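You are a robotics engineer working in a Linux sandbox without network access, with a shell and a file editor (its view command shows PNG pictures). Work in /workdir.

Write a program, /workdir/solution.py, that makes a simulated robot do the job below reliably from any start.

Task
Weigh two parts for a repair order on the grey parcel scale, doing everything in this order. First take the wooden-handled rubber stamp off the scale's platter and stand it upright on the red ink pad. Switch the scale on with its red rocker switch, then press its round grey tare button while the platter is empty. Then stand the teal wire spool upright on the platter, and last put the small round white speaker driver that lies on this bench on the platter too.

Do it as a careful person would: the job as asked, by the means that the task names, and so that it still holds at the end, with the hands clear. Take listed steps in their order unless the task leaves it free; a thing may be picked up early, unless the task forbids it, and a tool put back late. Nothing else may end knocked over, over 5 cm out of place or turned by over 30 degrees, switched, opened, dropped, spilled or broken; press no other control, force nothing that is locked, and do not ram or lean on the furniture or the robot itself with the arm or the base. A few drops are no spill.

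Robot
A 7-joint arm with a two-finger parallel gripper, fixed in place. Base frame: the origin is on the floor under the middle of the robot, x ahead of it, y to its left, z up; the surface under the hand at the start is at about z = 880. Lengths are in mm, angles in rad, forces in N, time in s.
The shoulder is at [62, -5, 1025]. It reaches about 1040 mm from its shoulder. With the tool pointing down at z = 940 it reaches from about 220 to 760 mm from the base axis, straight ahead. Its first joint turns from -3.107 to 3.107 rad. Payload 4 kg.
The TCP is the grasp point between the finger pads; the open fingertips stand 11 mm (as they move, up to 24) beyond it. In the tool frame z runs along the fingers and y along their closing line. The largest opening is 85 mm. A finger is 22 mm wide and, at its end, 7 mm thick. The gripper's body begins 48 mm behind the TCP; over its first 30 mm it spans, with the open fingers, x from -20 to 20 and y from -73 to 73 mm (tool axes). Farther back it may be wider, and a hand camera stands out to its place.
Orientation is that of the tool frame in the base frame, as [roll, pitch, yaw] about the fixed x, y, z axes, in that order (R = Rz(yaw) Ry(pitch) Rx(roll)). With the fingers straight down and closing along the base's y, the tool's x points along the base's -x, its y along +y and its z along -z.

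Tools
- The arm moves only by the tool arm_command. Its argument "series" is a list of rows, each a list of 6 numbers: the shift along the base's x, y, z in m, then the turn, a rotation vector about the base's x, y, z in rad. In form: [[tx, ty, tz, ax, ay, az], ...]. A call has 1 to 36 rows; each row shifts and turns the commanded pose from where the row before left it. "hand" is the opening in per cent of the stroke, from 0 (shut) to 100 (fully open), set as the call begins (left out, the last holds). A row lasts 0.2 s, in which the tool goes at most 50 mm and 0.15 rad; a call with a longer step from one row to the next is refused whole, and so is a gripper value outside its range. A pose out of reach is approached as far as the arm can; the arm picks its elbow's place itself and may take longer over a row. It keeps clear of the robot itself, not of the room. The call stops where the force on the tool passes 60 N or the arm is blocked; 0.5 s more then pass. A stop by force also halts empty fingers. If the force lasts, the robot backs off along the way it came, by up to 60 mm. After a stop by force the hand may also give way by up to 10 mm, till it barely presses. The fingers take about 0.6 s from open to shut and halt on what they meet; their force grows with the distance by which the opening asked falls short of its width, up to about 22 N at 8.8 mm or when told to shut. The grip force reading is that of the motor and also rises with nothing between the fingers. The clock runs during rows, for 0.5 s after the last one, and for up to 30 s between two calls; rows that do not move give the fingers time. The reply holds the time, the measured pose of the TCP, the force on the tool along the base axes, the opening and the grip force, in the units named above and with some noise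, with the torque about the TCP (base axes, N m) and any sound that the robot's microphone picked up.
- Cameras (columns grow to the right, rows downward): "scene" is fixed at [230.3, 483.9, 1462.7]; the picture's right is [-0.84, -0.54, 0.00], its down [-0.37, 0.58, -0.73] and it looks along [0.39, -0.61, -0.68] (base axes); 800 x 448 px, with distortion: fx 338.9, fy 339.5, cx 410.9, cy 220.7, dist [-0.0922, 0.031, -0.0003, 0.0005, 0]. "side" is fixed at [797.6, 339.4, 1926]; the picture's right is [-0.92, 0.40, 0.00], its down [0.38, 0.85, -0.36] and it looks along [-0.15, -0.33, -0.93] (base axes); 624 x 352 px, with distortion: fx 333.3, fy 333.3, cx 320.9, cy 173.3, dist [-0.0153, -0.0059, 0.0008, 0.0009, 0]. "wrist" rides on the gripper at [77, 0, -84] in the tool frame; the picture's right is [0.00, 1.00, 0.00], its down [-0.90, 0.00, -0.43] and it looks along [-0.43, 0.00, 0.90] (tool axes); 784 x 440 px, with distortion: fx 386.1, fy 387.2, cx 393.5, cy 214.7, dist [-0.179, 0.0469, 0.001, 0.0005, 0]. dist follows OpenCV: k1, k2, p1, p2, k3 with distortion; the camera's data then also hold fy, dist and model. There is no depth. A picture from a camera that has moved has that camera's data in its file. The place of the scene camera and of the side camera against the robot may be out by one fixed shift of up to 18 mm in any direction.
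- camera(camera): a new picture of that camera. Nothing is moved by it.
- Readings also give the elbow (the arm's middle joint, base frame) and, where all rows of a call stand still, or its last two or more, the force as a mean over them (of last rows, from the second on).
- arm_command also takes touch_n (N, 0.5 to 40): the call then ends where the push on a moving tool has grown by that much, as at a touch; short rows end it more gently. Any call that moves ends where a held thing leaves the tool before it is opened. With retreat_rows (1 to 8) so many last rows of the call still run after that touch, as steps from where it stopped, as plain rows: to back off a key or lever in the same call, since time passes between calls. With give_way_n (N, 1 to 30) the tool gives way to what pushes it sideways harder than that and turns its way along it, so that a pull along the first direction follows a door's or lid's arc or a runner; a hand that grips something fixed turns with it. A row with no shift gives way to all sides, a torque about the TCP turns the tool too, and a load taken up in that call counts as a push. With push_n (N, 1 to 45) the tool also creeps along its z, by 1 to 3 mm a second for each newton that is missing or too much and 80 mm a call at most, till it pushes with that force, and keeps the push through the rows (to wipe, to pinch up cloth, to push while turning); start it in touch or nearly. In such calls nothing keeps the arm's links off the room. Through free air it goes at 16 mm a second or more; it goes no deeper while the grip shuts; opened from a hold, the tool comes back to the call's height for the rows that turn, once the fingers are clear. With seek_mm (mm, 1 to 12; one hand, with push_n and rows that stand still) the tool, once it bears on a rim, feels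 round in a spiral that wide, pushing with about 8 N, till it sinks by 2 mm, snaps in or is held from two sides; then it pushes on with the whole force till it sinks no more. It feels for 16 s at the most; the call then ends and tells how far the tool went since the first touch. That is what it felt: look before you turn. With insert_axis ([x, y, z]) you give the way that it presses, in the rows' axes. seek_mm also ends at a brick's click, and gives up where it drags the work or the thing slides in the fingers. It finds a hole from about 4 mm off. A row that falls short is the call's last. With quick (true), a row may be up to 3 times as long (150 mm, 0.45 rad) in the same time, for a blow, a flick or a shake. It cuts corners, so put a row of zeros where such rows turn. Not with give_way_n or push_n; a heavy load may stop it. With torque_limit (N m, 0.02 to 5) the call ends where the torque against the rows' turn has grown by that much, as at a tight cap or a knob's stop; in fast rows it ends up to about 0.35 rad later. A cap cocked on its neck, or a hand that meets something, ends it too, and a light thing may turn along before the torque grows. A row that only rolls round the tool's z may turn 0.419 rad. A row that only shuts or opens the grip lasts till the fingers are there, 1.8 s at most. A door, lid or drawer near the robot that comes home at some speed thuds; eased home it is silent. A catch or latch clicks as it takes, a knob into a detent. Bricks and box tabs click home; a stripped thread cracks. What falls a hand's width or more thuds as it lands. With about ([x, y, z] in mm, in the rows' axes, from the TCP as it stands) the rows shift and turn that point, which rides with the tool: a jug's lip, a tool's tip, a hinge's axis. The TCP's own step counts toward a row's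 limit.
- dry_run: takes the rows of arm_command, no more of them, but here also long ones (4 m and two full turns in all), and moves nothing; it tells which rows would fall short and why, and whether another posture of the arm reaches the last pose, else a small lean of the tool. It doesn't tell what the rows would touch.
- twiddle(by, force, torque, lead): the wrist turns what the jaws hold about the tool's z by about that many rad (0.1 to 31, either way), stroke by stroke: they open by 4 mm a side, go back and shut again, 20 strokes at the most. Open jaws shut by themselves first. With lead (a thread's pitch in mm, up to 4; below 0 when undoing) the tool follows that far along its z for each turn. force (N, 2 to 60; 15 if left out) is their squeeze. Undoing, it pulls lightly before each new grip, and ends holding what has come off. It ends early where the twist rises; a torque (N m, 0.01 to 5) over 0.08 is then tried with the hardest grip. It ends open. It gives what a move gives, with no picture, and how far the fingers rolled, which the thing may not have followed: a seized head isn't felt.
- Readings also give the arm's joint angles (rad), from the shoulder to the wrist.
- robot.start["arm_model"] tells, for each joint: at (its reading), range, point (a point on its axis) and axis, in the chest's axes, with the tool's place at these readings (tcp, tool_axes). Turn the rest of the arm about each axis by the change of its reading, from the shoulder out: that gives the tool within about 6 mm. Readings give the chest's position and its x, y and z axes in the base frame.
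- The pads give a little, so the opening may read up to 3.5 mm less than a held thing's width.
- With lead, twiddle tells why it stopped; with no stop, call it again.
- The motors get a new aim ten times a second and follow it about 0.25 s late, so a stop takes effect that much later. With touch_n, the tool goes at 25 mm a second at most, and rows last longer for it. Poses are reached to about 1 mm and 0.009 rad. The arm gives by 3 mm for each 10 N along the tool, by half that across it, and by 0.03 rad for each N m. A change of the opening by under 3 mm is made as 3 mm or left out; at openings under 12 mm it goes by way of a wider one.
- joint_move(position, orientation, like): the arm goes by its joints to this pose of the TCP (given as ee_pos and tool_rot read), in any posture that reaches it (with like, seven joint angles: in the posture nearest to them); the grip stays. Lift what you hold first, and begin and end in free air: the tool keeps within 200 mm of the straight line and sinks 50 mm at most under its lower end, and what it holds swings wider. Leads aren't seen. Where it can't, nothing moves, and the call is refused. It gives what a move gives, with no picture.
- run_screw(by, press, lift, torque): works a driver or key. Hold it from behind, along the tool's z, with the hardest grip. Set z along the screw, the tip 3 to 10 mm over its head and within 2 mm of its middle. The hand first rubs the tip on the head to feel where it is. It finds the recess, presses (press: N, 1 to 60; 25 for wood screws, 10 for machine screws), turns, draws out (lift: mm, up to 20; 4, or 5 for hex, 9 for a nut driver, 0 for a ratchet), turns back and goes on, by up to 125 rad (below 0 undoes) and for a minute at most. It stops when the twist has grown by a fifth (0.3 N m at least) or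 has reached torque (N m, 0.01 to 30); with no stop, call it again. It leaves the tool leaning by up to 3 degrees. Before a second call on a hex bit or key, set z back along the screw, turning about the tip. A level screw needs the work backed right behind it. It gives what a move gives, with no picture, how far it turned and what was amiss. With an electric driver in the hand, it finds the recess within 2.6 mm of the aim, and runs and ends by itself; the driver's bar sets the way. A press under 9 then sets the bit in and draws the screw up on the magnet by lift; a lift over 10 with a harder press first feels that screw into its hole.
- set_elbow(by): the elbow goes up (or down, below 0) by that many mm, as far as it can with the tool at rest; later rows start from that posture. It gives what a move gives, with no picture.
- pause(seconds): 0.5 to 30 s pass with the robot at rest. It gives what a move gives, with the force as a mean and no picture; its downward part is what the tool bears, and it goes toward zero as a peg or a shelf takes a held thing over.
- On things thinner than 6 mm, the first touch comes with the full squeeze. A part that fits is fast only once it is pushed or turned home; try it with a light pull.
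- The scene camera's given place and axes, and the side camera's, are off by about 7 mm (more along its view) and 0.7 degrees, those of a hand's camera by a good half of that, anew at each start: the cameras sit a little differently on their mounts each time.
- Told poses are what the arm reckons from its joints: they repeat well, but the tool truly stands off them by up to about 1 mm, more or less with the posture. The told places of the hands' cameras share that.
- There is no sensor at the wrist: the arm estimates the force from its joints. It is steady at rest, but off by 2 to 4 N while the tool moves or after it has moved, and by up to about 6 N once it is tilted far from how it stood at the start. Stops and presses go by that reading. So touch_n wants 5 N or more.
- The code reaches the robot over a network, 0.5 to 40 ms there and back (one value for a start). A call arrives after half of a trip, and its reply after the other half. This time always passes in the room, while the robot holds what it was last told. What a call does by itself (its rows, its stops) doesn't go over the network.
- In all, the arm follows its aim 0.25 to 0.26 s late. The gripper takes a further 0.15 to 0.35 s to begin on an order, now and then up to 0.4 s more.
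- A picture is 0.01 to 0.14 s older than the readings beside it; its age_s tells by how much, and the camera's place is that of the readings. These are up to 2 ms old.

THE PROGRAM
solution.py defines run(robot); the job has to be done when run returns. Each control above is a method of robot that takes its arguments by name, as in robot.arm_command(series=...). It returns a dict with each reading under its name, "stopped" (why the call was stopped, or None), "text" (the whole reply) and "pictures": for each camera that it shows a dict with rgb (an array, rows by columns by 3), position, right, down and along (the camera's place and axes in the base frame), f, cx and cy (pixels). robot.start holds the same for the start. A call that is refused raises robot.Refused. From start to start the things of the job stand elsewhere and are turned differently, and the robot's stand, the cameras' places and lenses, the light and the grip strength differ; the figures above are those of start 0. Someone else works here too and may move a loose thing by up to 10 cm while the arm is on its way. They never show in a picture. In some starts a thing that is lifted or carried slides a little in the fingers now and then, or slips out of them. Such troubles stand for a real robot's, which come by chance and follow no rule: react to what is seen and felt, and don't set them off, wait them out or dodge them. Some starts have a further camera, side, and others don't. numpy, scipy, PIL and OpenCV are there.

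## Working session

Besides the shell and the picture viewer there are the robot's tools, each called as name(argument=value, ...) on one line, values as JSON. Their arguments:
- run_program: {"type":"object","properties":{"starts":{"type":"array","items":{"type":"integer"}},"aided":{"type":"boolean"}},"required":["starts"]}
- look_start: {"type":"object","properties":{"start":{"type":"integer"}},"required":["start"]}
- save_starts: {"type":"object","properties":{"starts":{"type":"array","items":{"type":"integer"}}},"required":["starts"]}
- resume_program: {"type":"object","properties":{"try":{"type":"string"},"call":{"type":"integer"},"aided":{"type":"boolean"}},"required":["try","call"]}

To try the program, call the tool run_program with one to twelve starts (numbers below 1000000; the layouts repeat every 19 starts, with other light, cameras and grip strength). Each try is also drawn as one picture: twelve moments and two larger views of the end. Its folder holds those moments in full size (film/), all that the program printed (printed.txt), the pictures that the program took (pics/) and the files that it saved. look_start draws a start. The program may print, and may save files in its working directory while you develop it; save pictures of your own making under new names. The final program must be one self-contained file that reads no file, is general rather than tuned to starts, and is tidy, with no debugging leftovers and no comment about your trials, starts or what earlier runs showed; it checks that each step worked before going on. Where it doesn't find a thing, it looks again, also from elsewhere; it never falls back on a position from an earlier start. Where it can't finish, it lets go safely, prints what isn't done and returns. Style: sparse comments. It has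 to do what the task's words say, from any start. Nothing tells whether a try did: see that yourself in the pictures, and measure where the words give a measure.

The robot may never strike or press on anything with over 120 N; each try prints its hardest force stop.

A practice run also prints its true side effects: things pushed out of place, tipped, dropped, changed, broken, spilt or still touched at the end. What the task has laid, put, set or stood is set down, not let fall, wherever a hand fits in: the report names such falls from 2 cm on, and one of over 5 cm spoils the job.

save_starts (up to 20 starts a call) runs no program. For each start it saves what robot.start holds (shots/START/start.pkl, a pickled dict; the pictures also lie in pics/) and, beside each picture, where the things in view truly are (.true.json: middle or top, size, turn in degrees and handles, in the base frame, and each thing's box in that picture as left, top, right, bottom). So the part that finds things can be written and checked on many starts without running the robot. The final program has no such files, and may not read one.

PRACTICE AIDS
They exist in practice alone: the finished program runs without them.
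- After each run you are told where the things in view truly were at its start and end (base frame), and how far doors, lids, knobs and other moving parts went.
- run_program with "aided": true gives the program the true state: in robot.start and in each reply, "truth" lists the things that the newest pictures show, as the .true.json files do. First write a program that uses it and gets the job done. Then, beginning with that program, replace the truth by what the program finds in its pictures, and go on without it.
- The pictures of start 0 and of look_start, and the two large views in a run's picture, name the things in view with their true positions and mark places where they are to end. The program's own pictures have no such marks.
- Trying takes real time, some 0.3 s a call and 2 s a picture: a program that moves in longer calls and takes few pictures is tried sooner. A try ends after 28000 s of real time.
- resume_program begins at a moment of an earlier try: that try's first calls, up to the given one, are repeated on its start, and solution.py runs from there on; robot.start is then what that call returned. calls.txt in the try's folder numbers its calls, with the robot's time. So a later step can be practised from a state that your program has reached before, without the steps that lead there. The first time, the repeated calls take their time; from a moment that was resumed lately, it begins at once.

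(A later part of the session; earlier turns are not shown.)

View /workdir/v/scene_0.png

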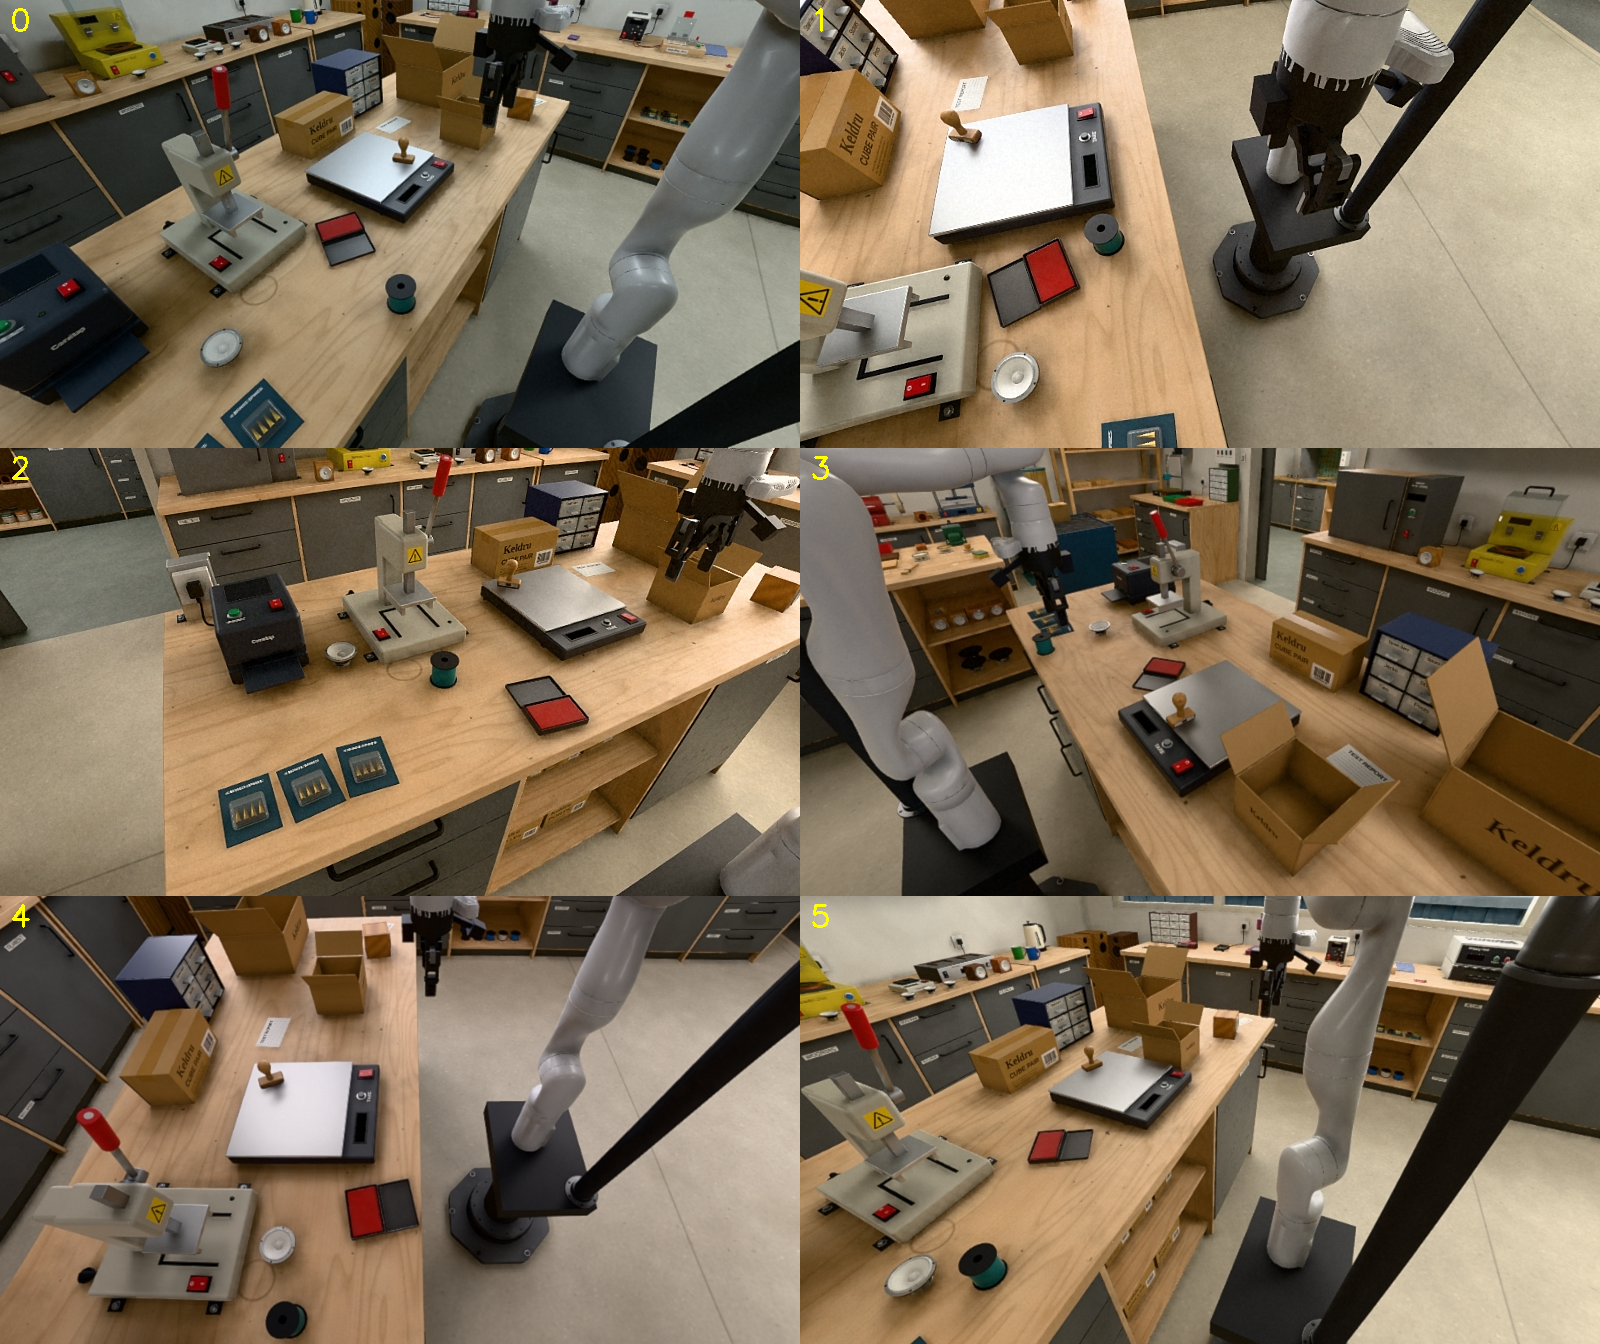

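View /workdir/v/scene_6.png

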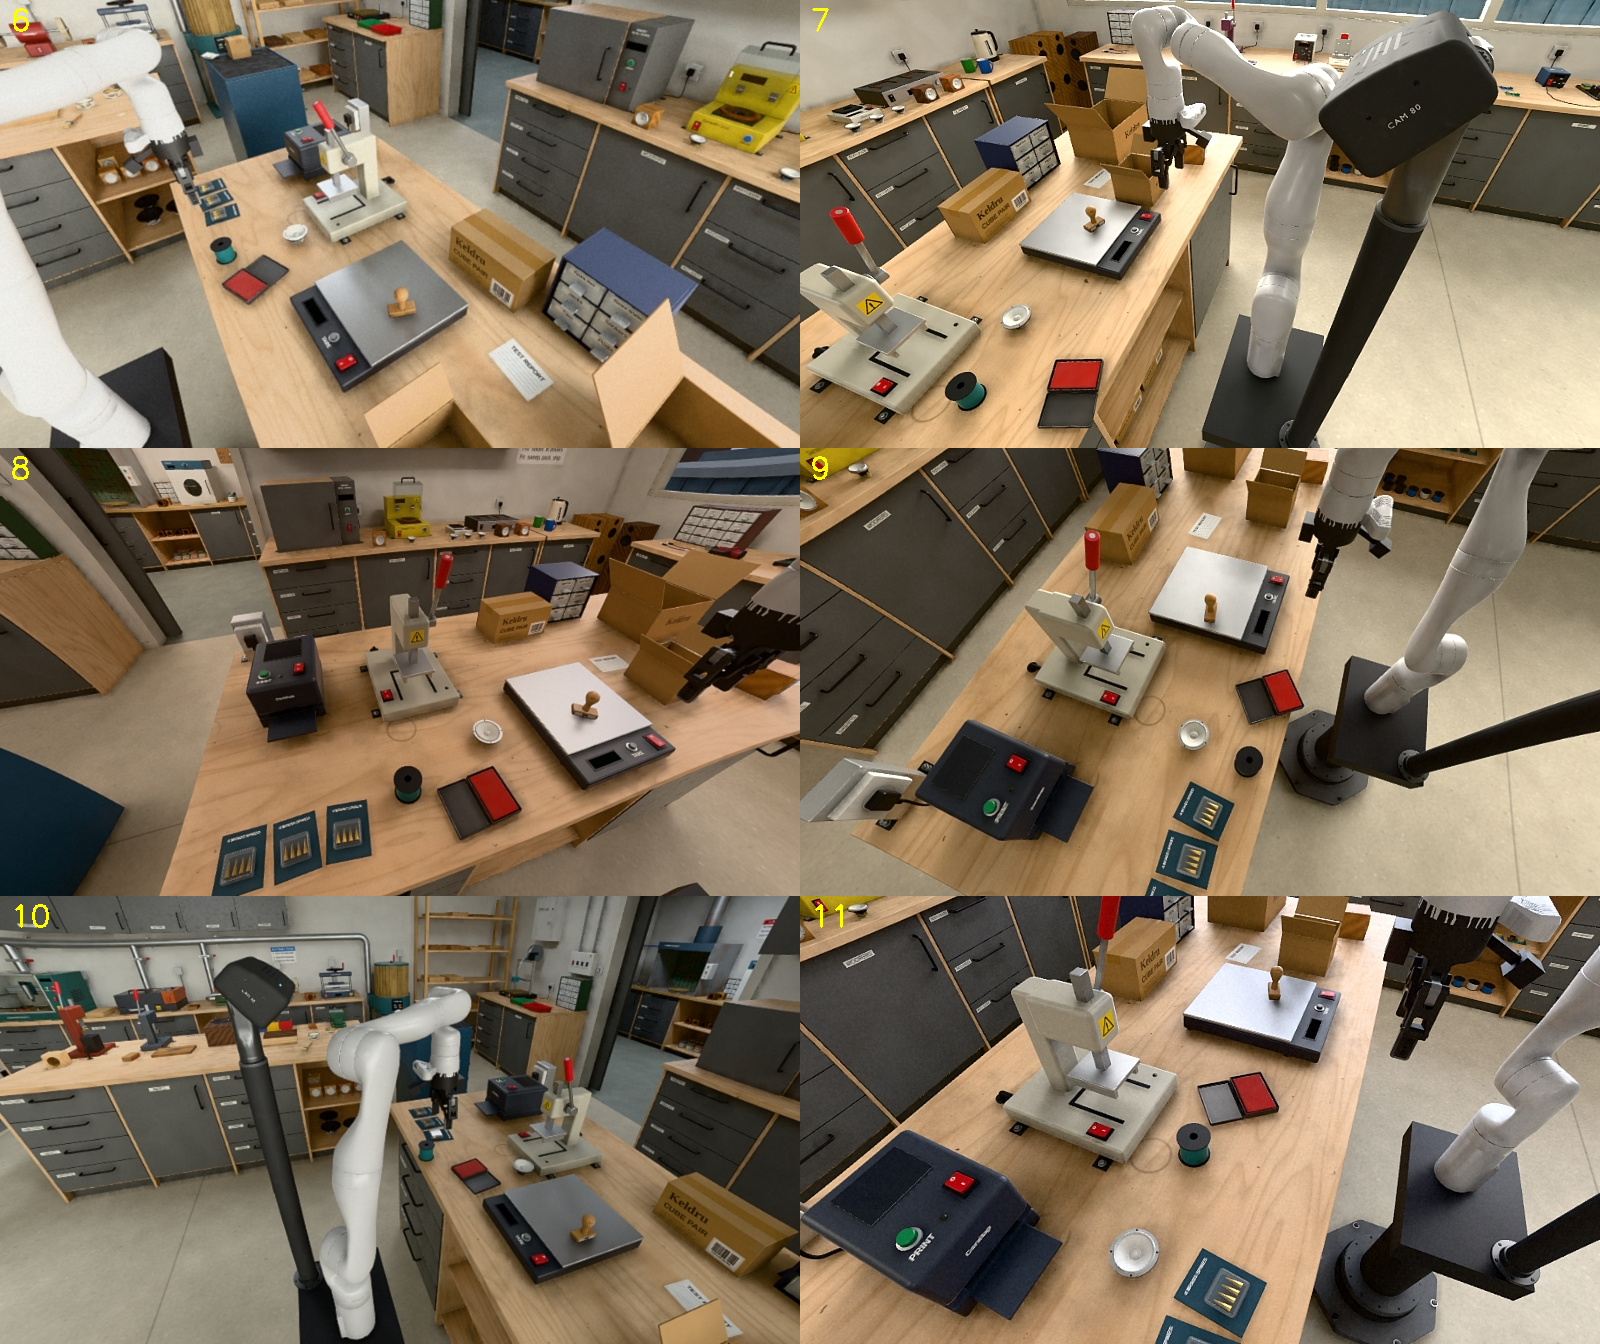

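View /workdir/v/scene_12.png

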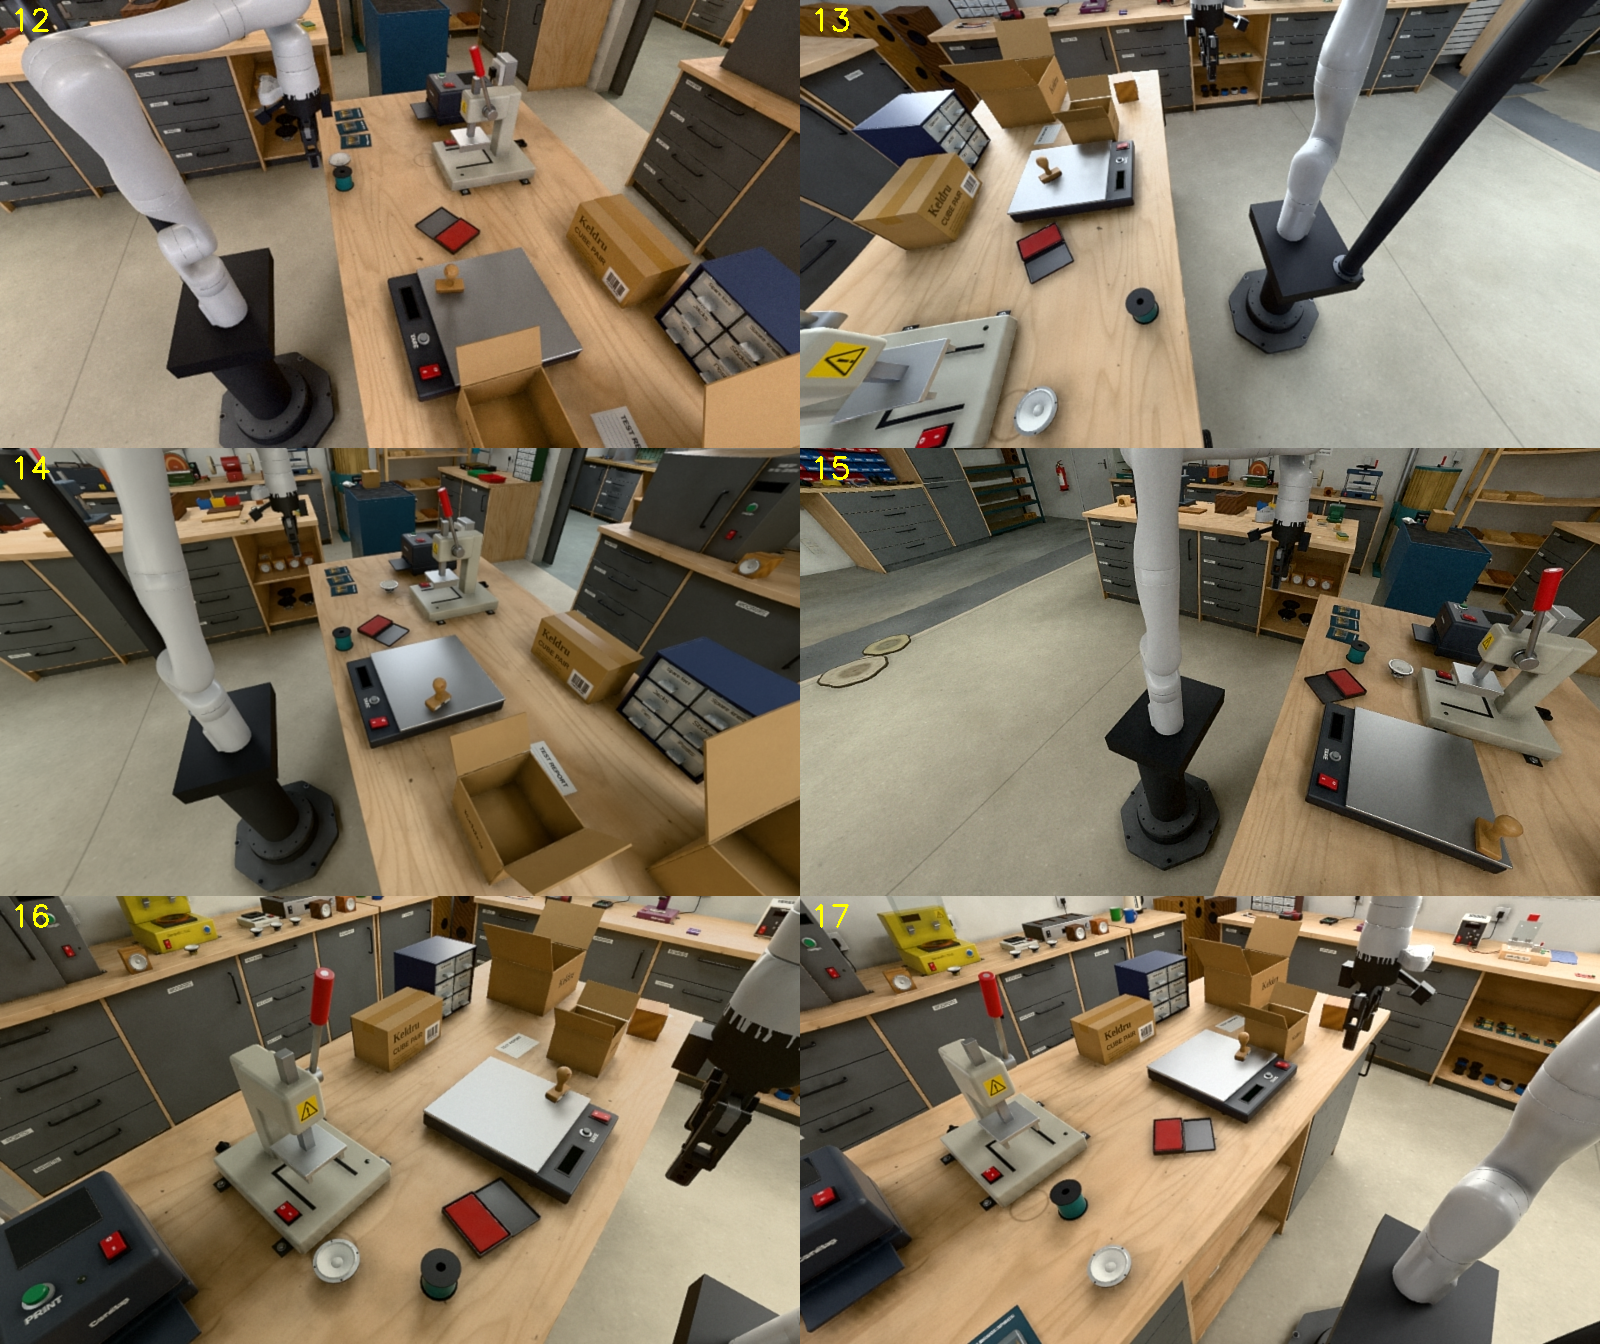

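View /workdir/v/wrist_0.png

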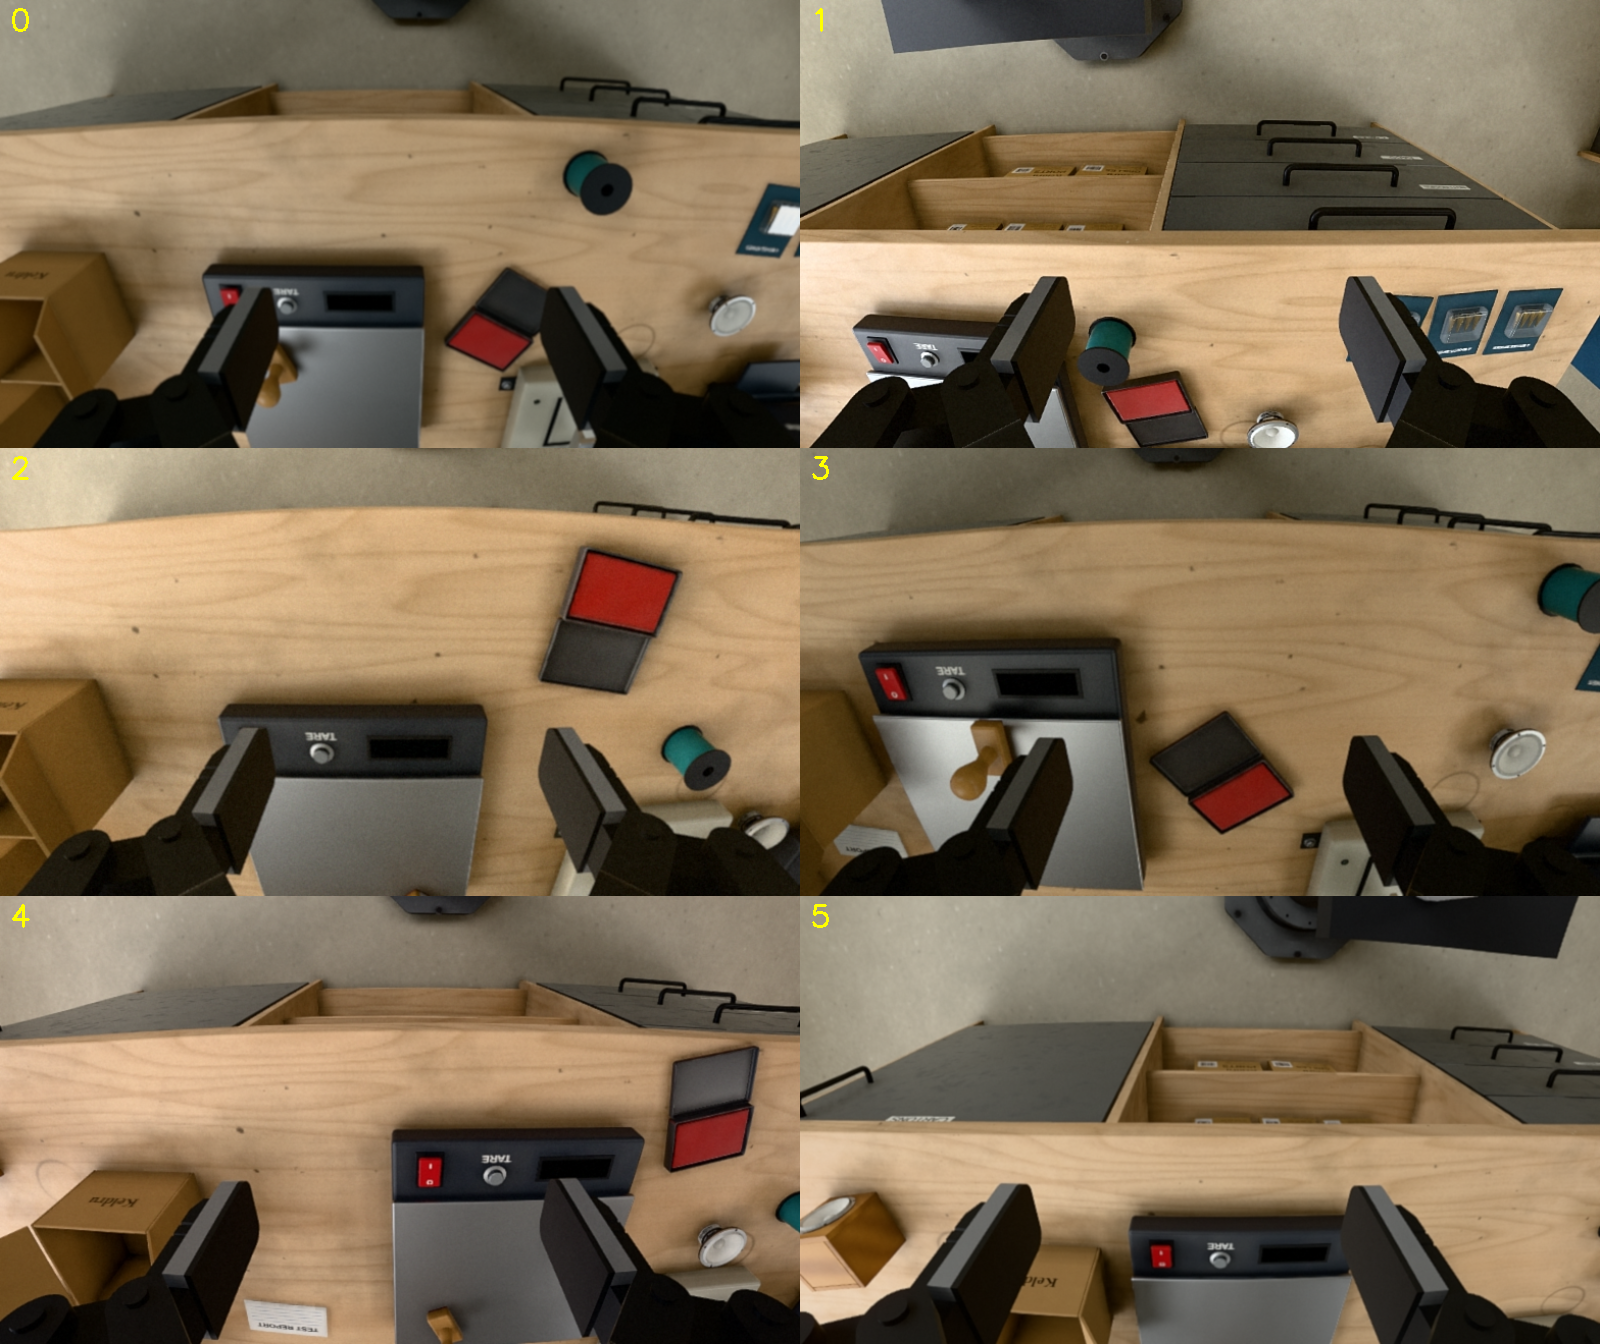

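```bash
cd /workdir; cat > summ.py <<'E'
import pickle, json, glob, numpy as np
def truth(i):
    T={}
    for f in glob.glob(f'shots/{i}/pics/*.true.json'):
        for t in json.load(open(f))['things']:
            if t['name']=='ink pad' and 'top' not in t: t=dict(t,name='ink pad body')
            T.setdefault(t['name'],t)
    return T
if __name__=='__main__':
  names=set()
  for i in range(19):
    s=pickle.load(open(f'shots/{i}/start.pkl','rb'))
    T=truth(i); names|=set(T)
    def P(n):
        t=T[n]; p=t.get('centre',t.get('top')); return '%4d %4d r%3d y%4d'%(p[0],p[1],np.hypot(p[0]-60,p[1]),t['yaw'])
    print('%2d'%i,len(s['pictures']),'| plat',P('parcel scale platter'),'| stamp',P('rubber stamp'),'| pad',P('ink pad'),'| spool',P('teal wire spool'),'| drv',P('small 4 ohm driver'))
  print(names)
  for i in range(19):
    T=truth(i)
    for n in T:
        if n.startswith('blister') or n in('ink pad body',) or 'carton' in n or 'print' in n or 'spike' in n: print(i,n,T[n].get('centre'),T[n].get('size'),T[n].get('yaw'))
E
python3 summ.py
```

```text
 0 3 | plat  758 -170 r718 y -90 | stamp  678 -221 r656 y  18 | pad  682   66 r625 y  58 | spool  436  161 r409 y -53 | drv  639  431 r721 y -91
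 1 3 | plat  685  -32 r625 y -90 | stamp  770 -123 r720 y 156 | pad  611  211 r590 y -74 | spool  503  173 r475 y-169 | drv  663  382 r713 y -73
 2 3 | plat  774 -120 r724 y -90 | stamp  858  -36 r798 y-132 | pad  447  148 r414 y-100 | spool  640  289 r648 y 115 | drv  791  467 r867 y 109
 3 3 | plat  635 -157 r596 y -90 | stamp  529 -151 r492 y  -1 | pad  636  107 r585 y 127 | spool  377  448 r548 y -42 | drv  571  441 r674 y-112
 4 3 | plat  685   10 r625 y -90 | stamp  753  -62 r695 y  23 | pad  497  261 r509 y 102 | spool  624  471 r734 y-150 | drv  665  337 r692 y-145
 5 3 | plat  685 -238 r668 y -90 | stamp  780 -258 r764 y  70 | pad  681   56 r623 y 122 | spool  533  355 r591 y  65 | drv  633  420 r710 y -75
 6 3 | plat  708 -120 r659 y -90 | stamp  701 -183 r666 y 157 | pad  425  150 r394 y -68 | spool  411  299 r461 y  85 | drv  612  247 r604 y -13
 7 3 | plat  685 -170 r647 y -90 | stamp  641 -172 r605 y-108 | pad  442  244 r453 y  20 | spool  634  360 r677 y-121 | drv  661  172 r625 y-169
 8 3 | plat  571  -70 r515 y -90 | stamp  524  -55 r467 y-128 | pad  427  262 r450 y   4 | spool  493  432 r611 y-157 | drv  564  204 r543 y -61
 9 3 | plat  635  -84 r581 y -90 | stamp  603    4 r543 y 103 | pad  360  143 r332 y -53 | spool  391  343 r476 y   1 | drv  528  326 r570 y -61
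10 3 | plat  685   16 r625 y -90 | stamp  658  -64 r601 y  -1 | pad  522  326 r565 y-170 | spool  405  449 r566 y  66 | drv  695  261 r686 y  74
11 3 | plat  635 -204 r610 y -90 | stamp  592 -237 r582 y 109 | pad  534   85 r481 y -51 | spool  586  266 r589 y -81 | drv  584  479 r709 y  68
12 3 | plat  685 -261 r677 y -90 | stamp  607 -192 r579 y 168 | pad  694  -10 r634 y  29 | spool  430  283 r465 y  90 | drv  430  382 r531 y  56
13 3 | plat  735 -201 r704 y -90 | stamp  769 -184 r732 y  34 | pad  779   18 r719 y  26 | spool  510  245 r512 y-155 | drv  700  404 r756 y 146
14 3 | plat  630 -120 r582 y -90 | stamp  604 -215 r584 y  21 | pad  556  205 r536 y-146 | spool  437  144 r403 y -82 | drv  675  441 r756 y 105
15 3 | plat  685  -26 r625 y -90 | stamp  786 -134 r738 y  80 | pad  527  245 r527 y 130 | spool  550  395 r629 y -10 | drv  681  367 r721 y  89
16 3 | plat  652 -120 r604 y -90 | stamp  584 -217 r567 y -98 | pad  557  156 r520 y 162 | spool  544  278 r558 y  38 | drv  679  365 r718 y-164
17 3 | plat  735 -197 r703 y -90 | stamp  677 -262 r670 y -78 | pad  660   85 r605 y 133 | spool  680  348 r710 y 104 | drv  515  389 r598 y-128
18 3 | plat  685  -78 r629 y -90 | stamp  616    3 r556 y  41 | pad  409  253 r431 y-115 | spool  413  388 r524 y -73 | drv  534  401 r620 y  73
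{'rubber stamp', 'parcel scale', 'open gift carton left flap', 'blister sealer ram', 'spike blister pack', 'parcel scale platter', 'blister sealer power switch', 'teal wire spool', 'ink pad', 'parcel scale power switch', 'blister sealer lever', 'parcel scale tare button', 'small 4 ohm driver', 'ink pad body'}
1 spike blister pack [500.0, 520.0, 888.0] [85.0, 110.0, 17.0] -96.0
2 ink pad body [483.0, 142.0, 888.0] [110.0, 144.0, 16.0] -100.0
2 open gift carton left flap [620.0, -404.0, 1022.0] None None
3 ink pad body [607.0, 85.0, 888.0] [110.0, 144.0, 16.0] 127.0
4 open gift carton left flap [620.0, -354.0, 1022.0] None None
5 open gift carton left flap [620.0, -404.0, 1022.0] None None
6 ink pad body [459.0, 163.0, 888.0] [110.0, 144.0, 16.0] -68.0
6 blister sealer lever [771.0, 224.0, 1196.0] None None
6 spike blister pack [450.0, 520.0, 888.0] [85.0, 110.0, 17.0] -96.0
6 blister sealer ram [780.0, 280.0, 1028.0] None None
6 blister sealer power switch [750.0, 365.0, 926.0] None None
7 open gift carton left flap [620.0, -354.0, 1022.0] None None
8 open gift carton left flap [570.0, -354.0, 1022.0] None None
8 ink pad body [425.0, 298.0, 888.0] [110.0, 144.0, 16.0] 4.0
9 ink pad body [389.0, 165.0, 888.0] [110.0, 144.0, 16.0] -53.0
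9 blister sealer lever [771.0, 174.0, 1196.0] None None
10 ink pad body [528.0, 290.0, 888.0] [110.0, 144.0, 16.0] -170.0
10 spike blister pack [500.0, 570.0, 888.0] [85.0, 110.0, 17.0] -96.0
10 blister sealer lever [821.0, 274.0, 1196.0] None None
11 ink pad body [562.0, 107.0, 888.0] [110.0, 144.0, 16.0] -51.0
11 spike blister pack [450.0, 470.0, 888.0] [85.0, 110.0, 17.0] -96.0
11 blister sealer lever [771.0, 174.0, 1196.0] None None
12 ink pad body [676.0, 21.0, 888.0] [110.0, 144.0, 16.0] 29.0
13 open gift carton left flap [670.0, -354.0, 1022.0] None None
14 ink pad body [576.0, 175.0, 888.0] [110.0, 144.0, 16.0] -146.0
14 spike blister pack [500.0, 520.0, 888.0] [85.0, 110.0, 17.0] -96.0
15 ink pad body [499.0, 222.0, 888.0] [110.0, 144.0, 16.0] 130.0
15 spike blister pack [500.0, 520.0, 888.0] [85.0, 110.0, 17.0] -96.0
16 ink pad body [546.0, 121.0, 888.0] [110.0, 144.0, 16.0] 162.0
17 open gift carton left flap [670.0, -354.0, 1022.0] None None
18 ink pad body [442.0, 237.0, 888.0] [110.0, 144.0, 16.0] -115.0
18 spike blister pack [500.0, 520.0, 888.0] [85.0, 110.0, 17.0] -96.0
```

```bash
cd /workdir; cat > crop.py <<'E'
import sys, cv2, numpy as np
# usage: crop.py out scale file:x0,y0,x1,y1 ...
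out=sys.argv[1]; H=int(sys.argv[2]); ims=[]
for a in sys.argv[3:]:
    f,_,b=a.partition(':'); im=cv2.imread(f)
    if b:
        x0,y0,x1,y1=map(int,b.split(',')); im=im[y0:y1,x0:x1]
    s=H/im.shape[0]; ims.append(cv2.resize(im,None,fx=s,fy=s,interpolation=cv2.INTER_CUBIC)[:H])
rows=[];cur=[];w=0
for im in ims:
    if w+im.shape[1]>1700 and cur: rows.append(np.hstack(cur));cur=[];w=0
    cur.append(im);w+=im.shape[1]
rows.append(np.hstack(cur)); W=max(r.shape[1] for r in rows)
cv2.imwrite(out,np.vstack([np.pad(r,((0,0),(0,W-r.shape[1]),(0,0))) for r in rows]))
E
python3 crop.py v/a.png 520 shots/1/pics/000_scene.png:400,0,700,260 shots/17/pics/000_scene.png:500,0,680,170 shots/2/pics/000_scene.png:630,0,800,150 shots/16/pics/000_scene.png:200,50,500,420 shots/2/pics/000_scene.png:190,0,490,260 shots/15/pics/000_scene.png:560,100,800,330
```

```text
(no output)
```

View /workdir/v/a.png

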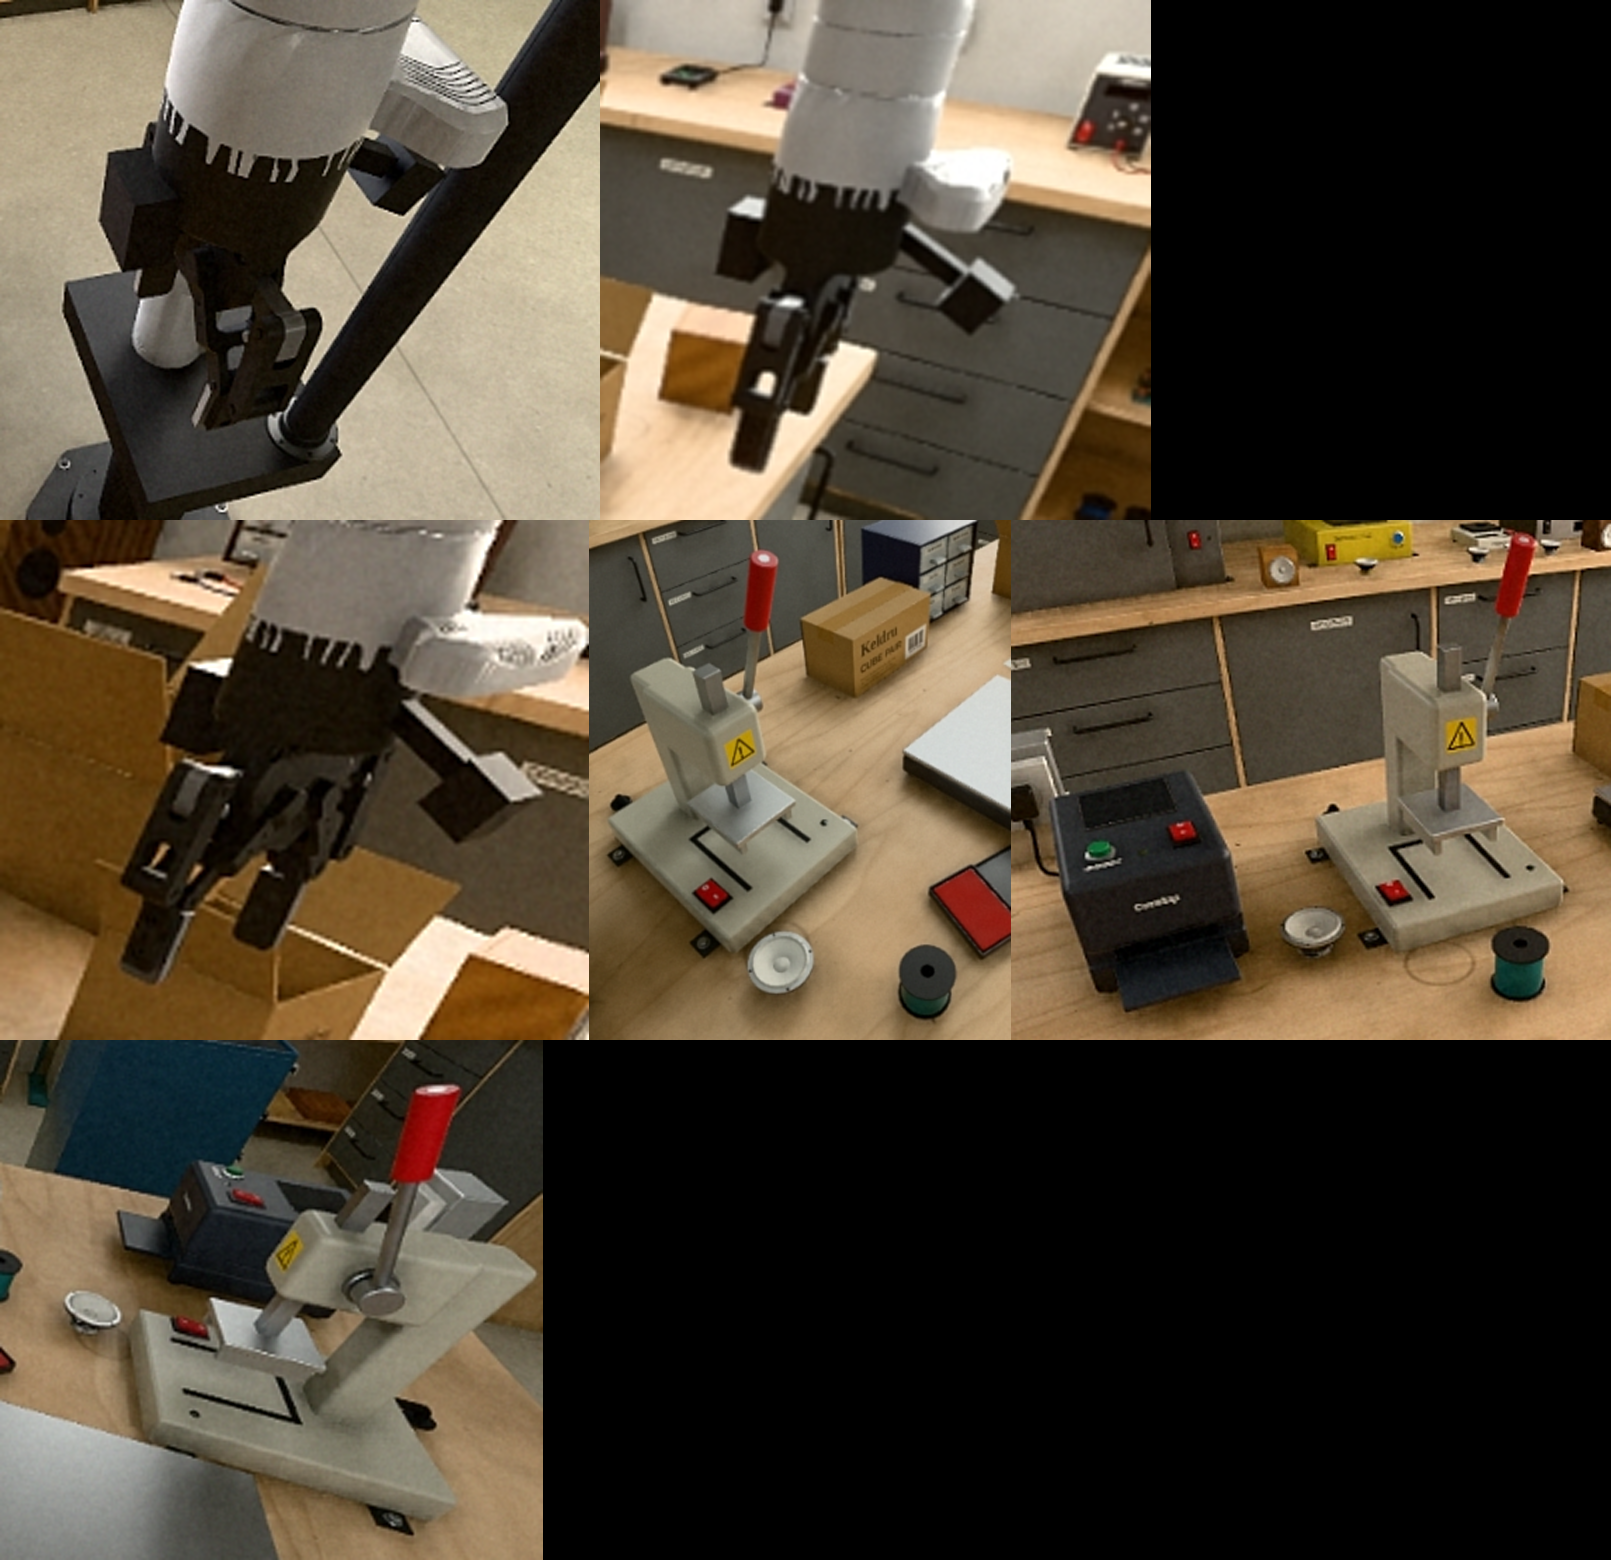

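```bash
cd /workdir; cat > solution.py <<'E'
import numpy as np, pickle, cv2
from scipy.spatial.transform import Rotation as Rot
DOWN=np.diag([-1.,1,-1])
def orient(az=0,tilt=0,roll=0):
    return Rot.from_euler('z',az).as_matrix()@Rot.from_euler('y',-tilt).as_matrix()@Rot.from_euler('z',roll).as_matrix()@DOWN
class A:
    def __init__(s,r): s.r=r; s.last=r.start; s.n=0; s.log=[]
    def pose(s): return np.array(s.last['ee_pos']),Rot.from_euler('xyz',s.last['tool_rot']).as_matrix()
    def go(s,p,R,step=40,**kw):
        p0,R0=s.pose(); d=np.array(p)-p0; w=Rot.from_matrix(R@R0.T).as_rotvec()
        n=int(max(1,np.ceil(np.linalg.norm(d)/step),np.ceil(np.linalg.norm(w)/0.12)))
        s.last=s.r.arm_command(series=[list(map(float,np.r_[d/n/1000,w/n]))]*n,**kw)
        print('go',np.round(p),n,'->',s.last['ee_pos'],s.last['tool_rot'],s.last['stopped'],s.last['joint angles'],s.last['force'],list(s.last.get('pictures',{})),s.last['time_s'])
    def shot(s,c='wrist'):
        r=s.r.camera(camera=c); s.log.append({k:r.get(k) for k in r}); return r
def run(robot):
    a=A(robot)
    T={t['name']:t for t in robot.start['truth']}
    print(T.keys())
    a.go([450,-150,1230],orient()); print(a.last['text']); r=a.shot(); print(r['text'],r.keys())
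    a.go([450,100,1230],orient()); a.shot()
    a.go([450,350,1230],orient()); a.shot()
    d=np.array(T['small 4 ohm driver']['centre'])
    a.go(d+[-60,0,150],orient()); a.shot()
    a.go(d+[0,0,90],orient(np.arctan2(d[1],d[0]-60),0.3)); a.shot(); a.shot('scene')
    a.go(d+[-150,0,30],orient(0,0.6)); a.shot()
    a.go(d+[-150,0,200],orient())
    d=np.array(T['teal wire spool']['centre'])
    a.go(d+[0,0,130],orient()); a.shot()
    a.go(d+[0,0,60],orient()); a.shot(); a.shot('scene')
    a.go(d+[0,0,160],orient())
    d=np.array(T['parcel scale power switch']['centre'])
    a.go(d+[0,50,170],orient()); a.shot()
    a.go(d+[0,30,70],orient()); a.shot()
    a.go(d+[0,0,40],orient(),hand=0); a.shot(); a.shot('scene')
    a.go(d+[-30,50,110],orient(0,0.5),hand=100); a.shot()
    d=np.array(T['rubber stamp']['centre'])
    a.go(d+[0,0,110],orient()); a.shot()
    a.go(d+[50,0,110],orient()); a.shot()
    r=robot.dry_run(series=[[0.3,0,0,0,0,0]]); print(r)
    pickle.dump(a.log,open('log.pkl','wb'))
E
```

```text
(no output)
```

run_program(starts=[0], aided=true)

```text
start 0: the program ran to its end; ended at 28 s after 34 calls; force stops 0; side effects: none; picture: runs/002_start0/film.png
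truly, at the start (base frame, mm): rubber stamp middle [678.0, -221.0, 969.0], turned 18.0 degrees; ink pad top [682.0, 66.0, 894.0], turned 58.0 degrees; parcel scale power switch middle [586.0, -270.0, 926.0], turned to -7.0 degrees (shut -7.0, open 7.0); parcel scale tare button middle [593.0, -200.0, 928.0], slid to -0.0 (shut 0.0, open 4.0); teal wire spool middle [436.0, 161.0, 907.0], turned -53.0 degrees; parcel scale platter top [758.0, -170.0, 930.0], turned -90.0 degrees; small 4 ohm driver middle [639.0, 431.0, 897.0], turned -91.0 degrees
truly, at the end (base frame, mm): rubber stamp middle [678.0, -221.0, 969.0], turned 18.0 degrees; ink pad top [682.0, 66.0, 894.0], turned 58.0 degrees; parcel scale power switch middle [586.0, -270.0, 926.0], turned to -7.0 degrees (shut -7.0, open 7.0); parcel scale tare button middle [593.0, -200.0, 928.0], slid to -0.0 (shut 0.0, open 4.0); teal wire spool middle [436.0, 161.0, 907.0], turned -53.0 degrees; parcel scale platter top [758.0, -170.0, 930.0], turned -90.0 degrees; small 4 ohm driver middle [639.0, 431.0, 897.0], turned -91.0 degrees; parcel scale middle [723.0, -170.0, 905.0], turned -90.0 degrees; open gift carton left flap middle [620.0, -454.0, 1022.0], turned to 125.0 degrees (shut 0.0, open 150.0); ink pad middle [651.0, 85.0, 888.0], turned 58.0 degrees; open gift carton middle [620.0, -550.0, 935.0], turned -90.0 degrees; index card middle [893.0, -480.0, 881.0], turned -95.0 degrees; speaker carton middle [1050.0, -250.0, 942.0], turned -88.0 degrees; open gift carton right flap middle [620.0, -646.0, 1022.0], turned to 125.0 degrees (shut 0.0, open 150.0); blister sealer lever middle [821.0, 174.0, 1196.0], turned to -0.0 degrees (shut 0.0, open 75.0)
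truly, parts that move: parcel scale power switch turns from -7 (shut) to 7 (open) degrees: -7 at the start, -7 to -7 on the way, -7 at the end; parcel scale tare button slides from 0 (shut) to 4 (open) mm: -0 at the start, -0 to -0 on the way, -0 at the end; open gift carton left flap turns from 0 (shut) to 150 (open) degrees: 125 at the start, 125 to 125 on the way, 125 at the end; blister sealer lever turns from 0 (shut) to 75 (open) degrees: -0 at the start, -0 to -0 on the way, -0 at the end; blister sealer ram slides from 0 (shut) to 52 (open) mm: -0 at the start, -0 to -0 on the way, -0 at the end; blister sealer power switch turns from -7 (shut) to 7 (open) degrees: -7 at the start, -7 to -7 on the way, -7 at the end; tag printer power switch turns from -7 (shut) to 7 (open) degrees: -7 at the start, -7 to -7 on the way, -7 at the end; cards drawer slides from 0 (shut) to 384 (open) mm: 0 at the start, 0 to 0 on the way, 0 at the end
name': 'rubber stamp', 'centre': [678.0, -221.0, 969.0], 'size': [62.0, 32.0, 78.0], 'yaw': 18.0, 'tilt': 0, 'foot_top_z': [930.0, 1008.0], 'handles': [[678.0, -221.0, 991.0]]}, {'name': 'ink pad', 'top': [682.0, 66.0, 894.0], 'size': [96.0, 58.0], 'yaw': 58.0}, {'name': 'parcel scale power switch', 'centre': [586.0, -270.0, 926.0], 'handles': [[574.0, -270.0, 930.0]], 'moves': 'turns', 'axis': [0.0, -1.0, 0.0], 'pivot': [586.0, -270.0, 925.0], 'now': -7.0, 'shut_open': [-7.0, 7.0]}, {'name': 'parcel scale tare button', 'centre': [593.0, -200.0, 928.0], 'handles': [[593.0, -200.0, 931.0]], 'moves': 'slides', 'axis': [0.0, 0.0, -1.0], 'now': -0.0, 'shut_open': [0.0, 4.0]}, {'name': 'teal wire spool', 'centre': [436.0, 161.0, 907.0], 'size': [60.0, 58.0, 55.0], 'yaw': -53.0, 'tilt': 0, 'foot_top_z': [880.0, 935.0]}, {'name': 'parcel scale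 platter', 'top': [758.0, -170.0, 930.0], 'size': [270.0, 260.0], 'yaw': -90.0}, {'name': 'small 4 ohm driver', 'centre': [639.0, 431.0, 897.0], 'size': [72.0, 72.0, 35.0], 'yaw': -91.0, 'tilt': 0, 'foot_top_z': [880.0, 915.0]}, {'name': 'parcel scale', 'centre': [723.0, -170.0, 905.0], 'size': [280.0, 340.0, 50.0], 'yaw': -90.0, 'tilt': 0, 'foot_top_z': [880.0, 930.0]}, {'name': 'open gift carton left flap', 'centre': [620.0, -454.0, 1022.0], 'handles': [[620.0, -439.0, 1044.0]], 'moves': 'turns', 'axis': [-1.0, 0.0, 0.0], 'pivot': [620.0, -475.0, 992.0], 'now': 125.0, 'shut_open': [0.0, 150.0]}, {'name': 'ink pad', 'centre': [651.0, 85.0, 888.0], 'size': [110.0, 144.0, 16.0], 'yaw': 58.0, 'tilt': 0, 'foot_top_z': [880.0, 896.0]}, {'name': 'open gift carton', 'centre': [620.0, -550.0, 935.0], 'size': [150.0, 150.0, 110.0], 'yaw': -90.0, 'tilt': 0, 'foot_top_z': [880.0, 990.0]}, {'name': 'index card', 'centre': [893.0, -480.0, 881.0], 'size': [127.0, 76.0, 2.0], 'yaw': -95.0, 'tilt': 0, 'foot_top_z': [880.0, 882.0]}, {'name': 'speaker carton', 'centre': [1050.0, -250.0, 942.0], 'size': [240.0, 130.0, 125.0], 'yaw': -88.0, 'tilt': 0, 'foot_top_z': [880.0, 1005.0]}, {'name': 'open gift carton right flap', 'centre': [620.0, -646.0, 1022.0], 'handles': [[620.0, -661.0, 1044.0]], 'moves': 'turns', 'axis': [1.0, 0.0, 0.0], 'pivot': [620.0, -625.0, 992.0], 'now': 125.0, 'shut_open': [0.0, 150.0]}, {'name': 'blister sealer lever', 'centre': [821.0, 174.0, 1196.0], 'handles': [[798.0, 174.0, 1254.0]], 'moves': 'turns', 'axis': [0.0, -1.0, 0.0], 'pivot': [860.0, 174.0, 1098.0], 'now': -0.0, 'shut_open': [0.0, 75.0]}], 'pictures': {}}
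```

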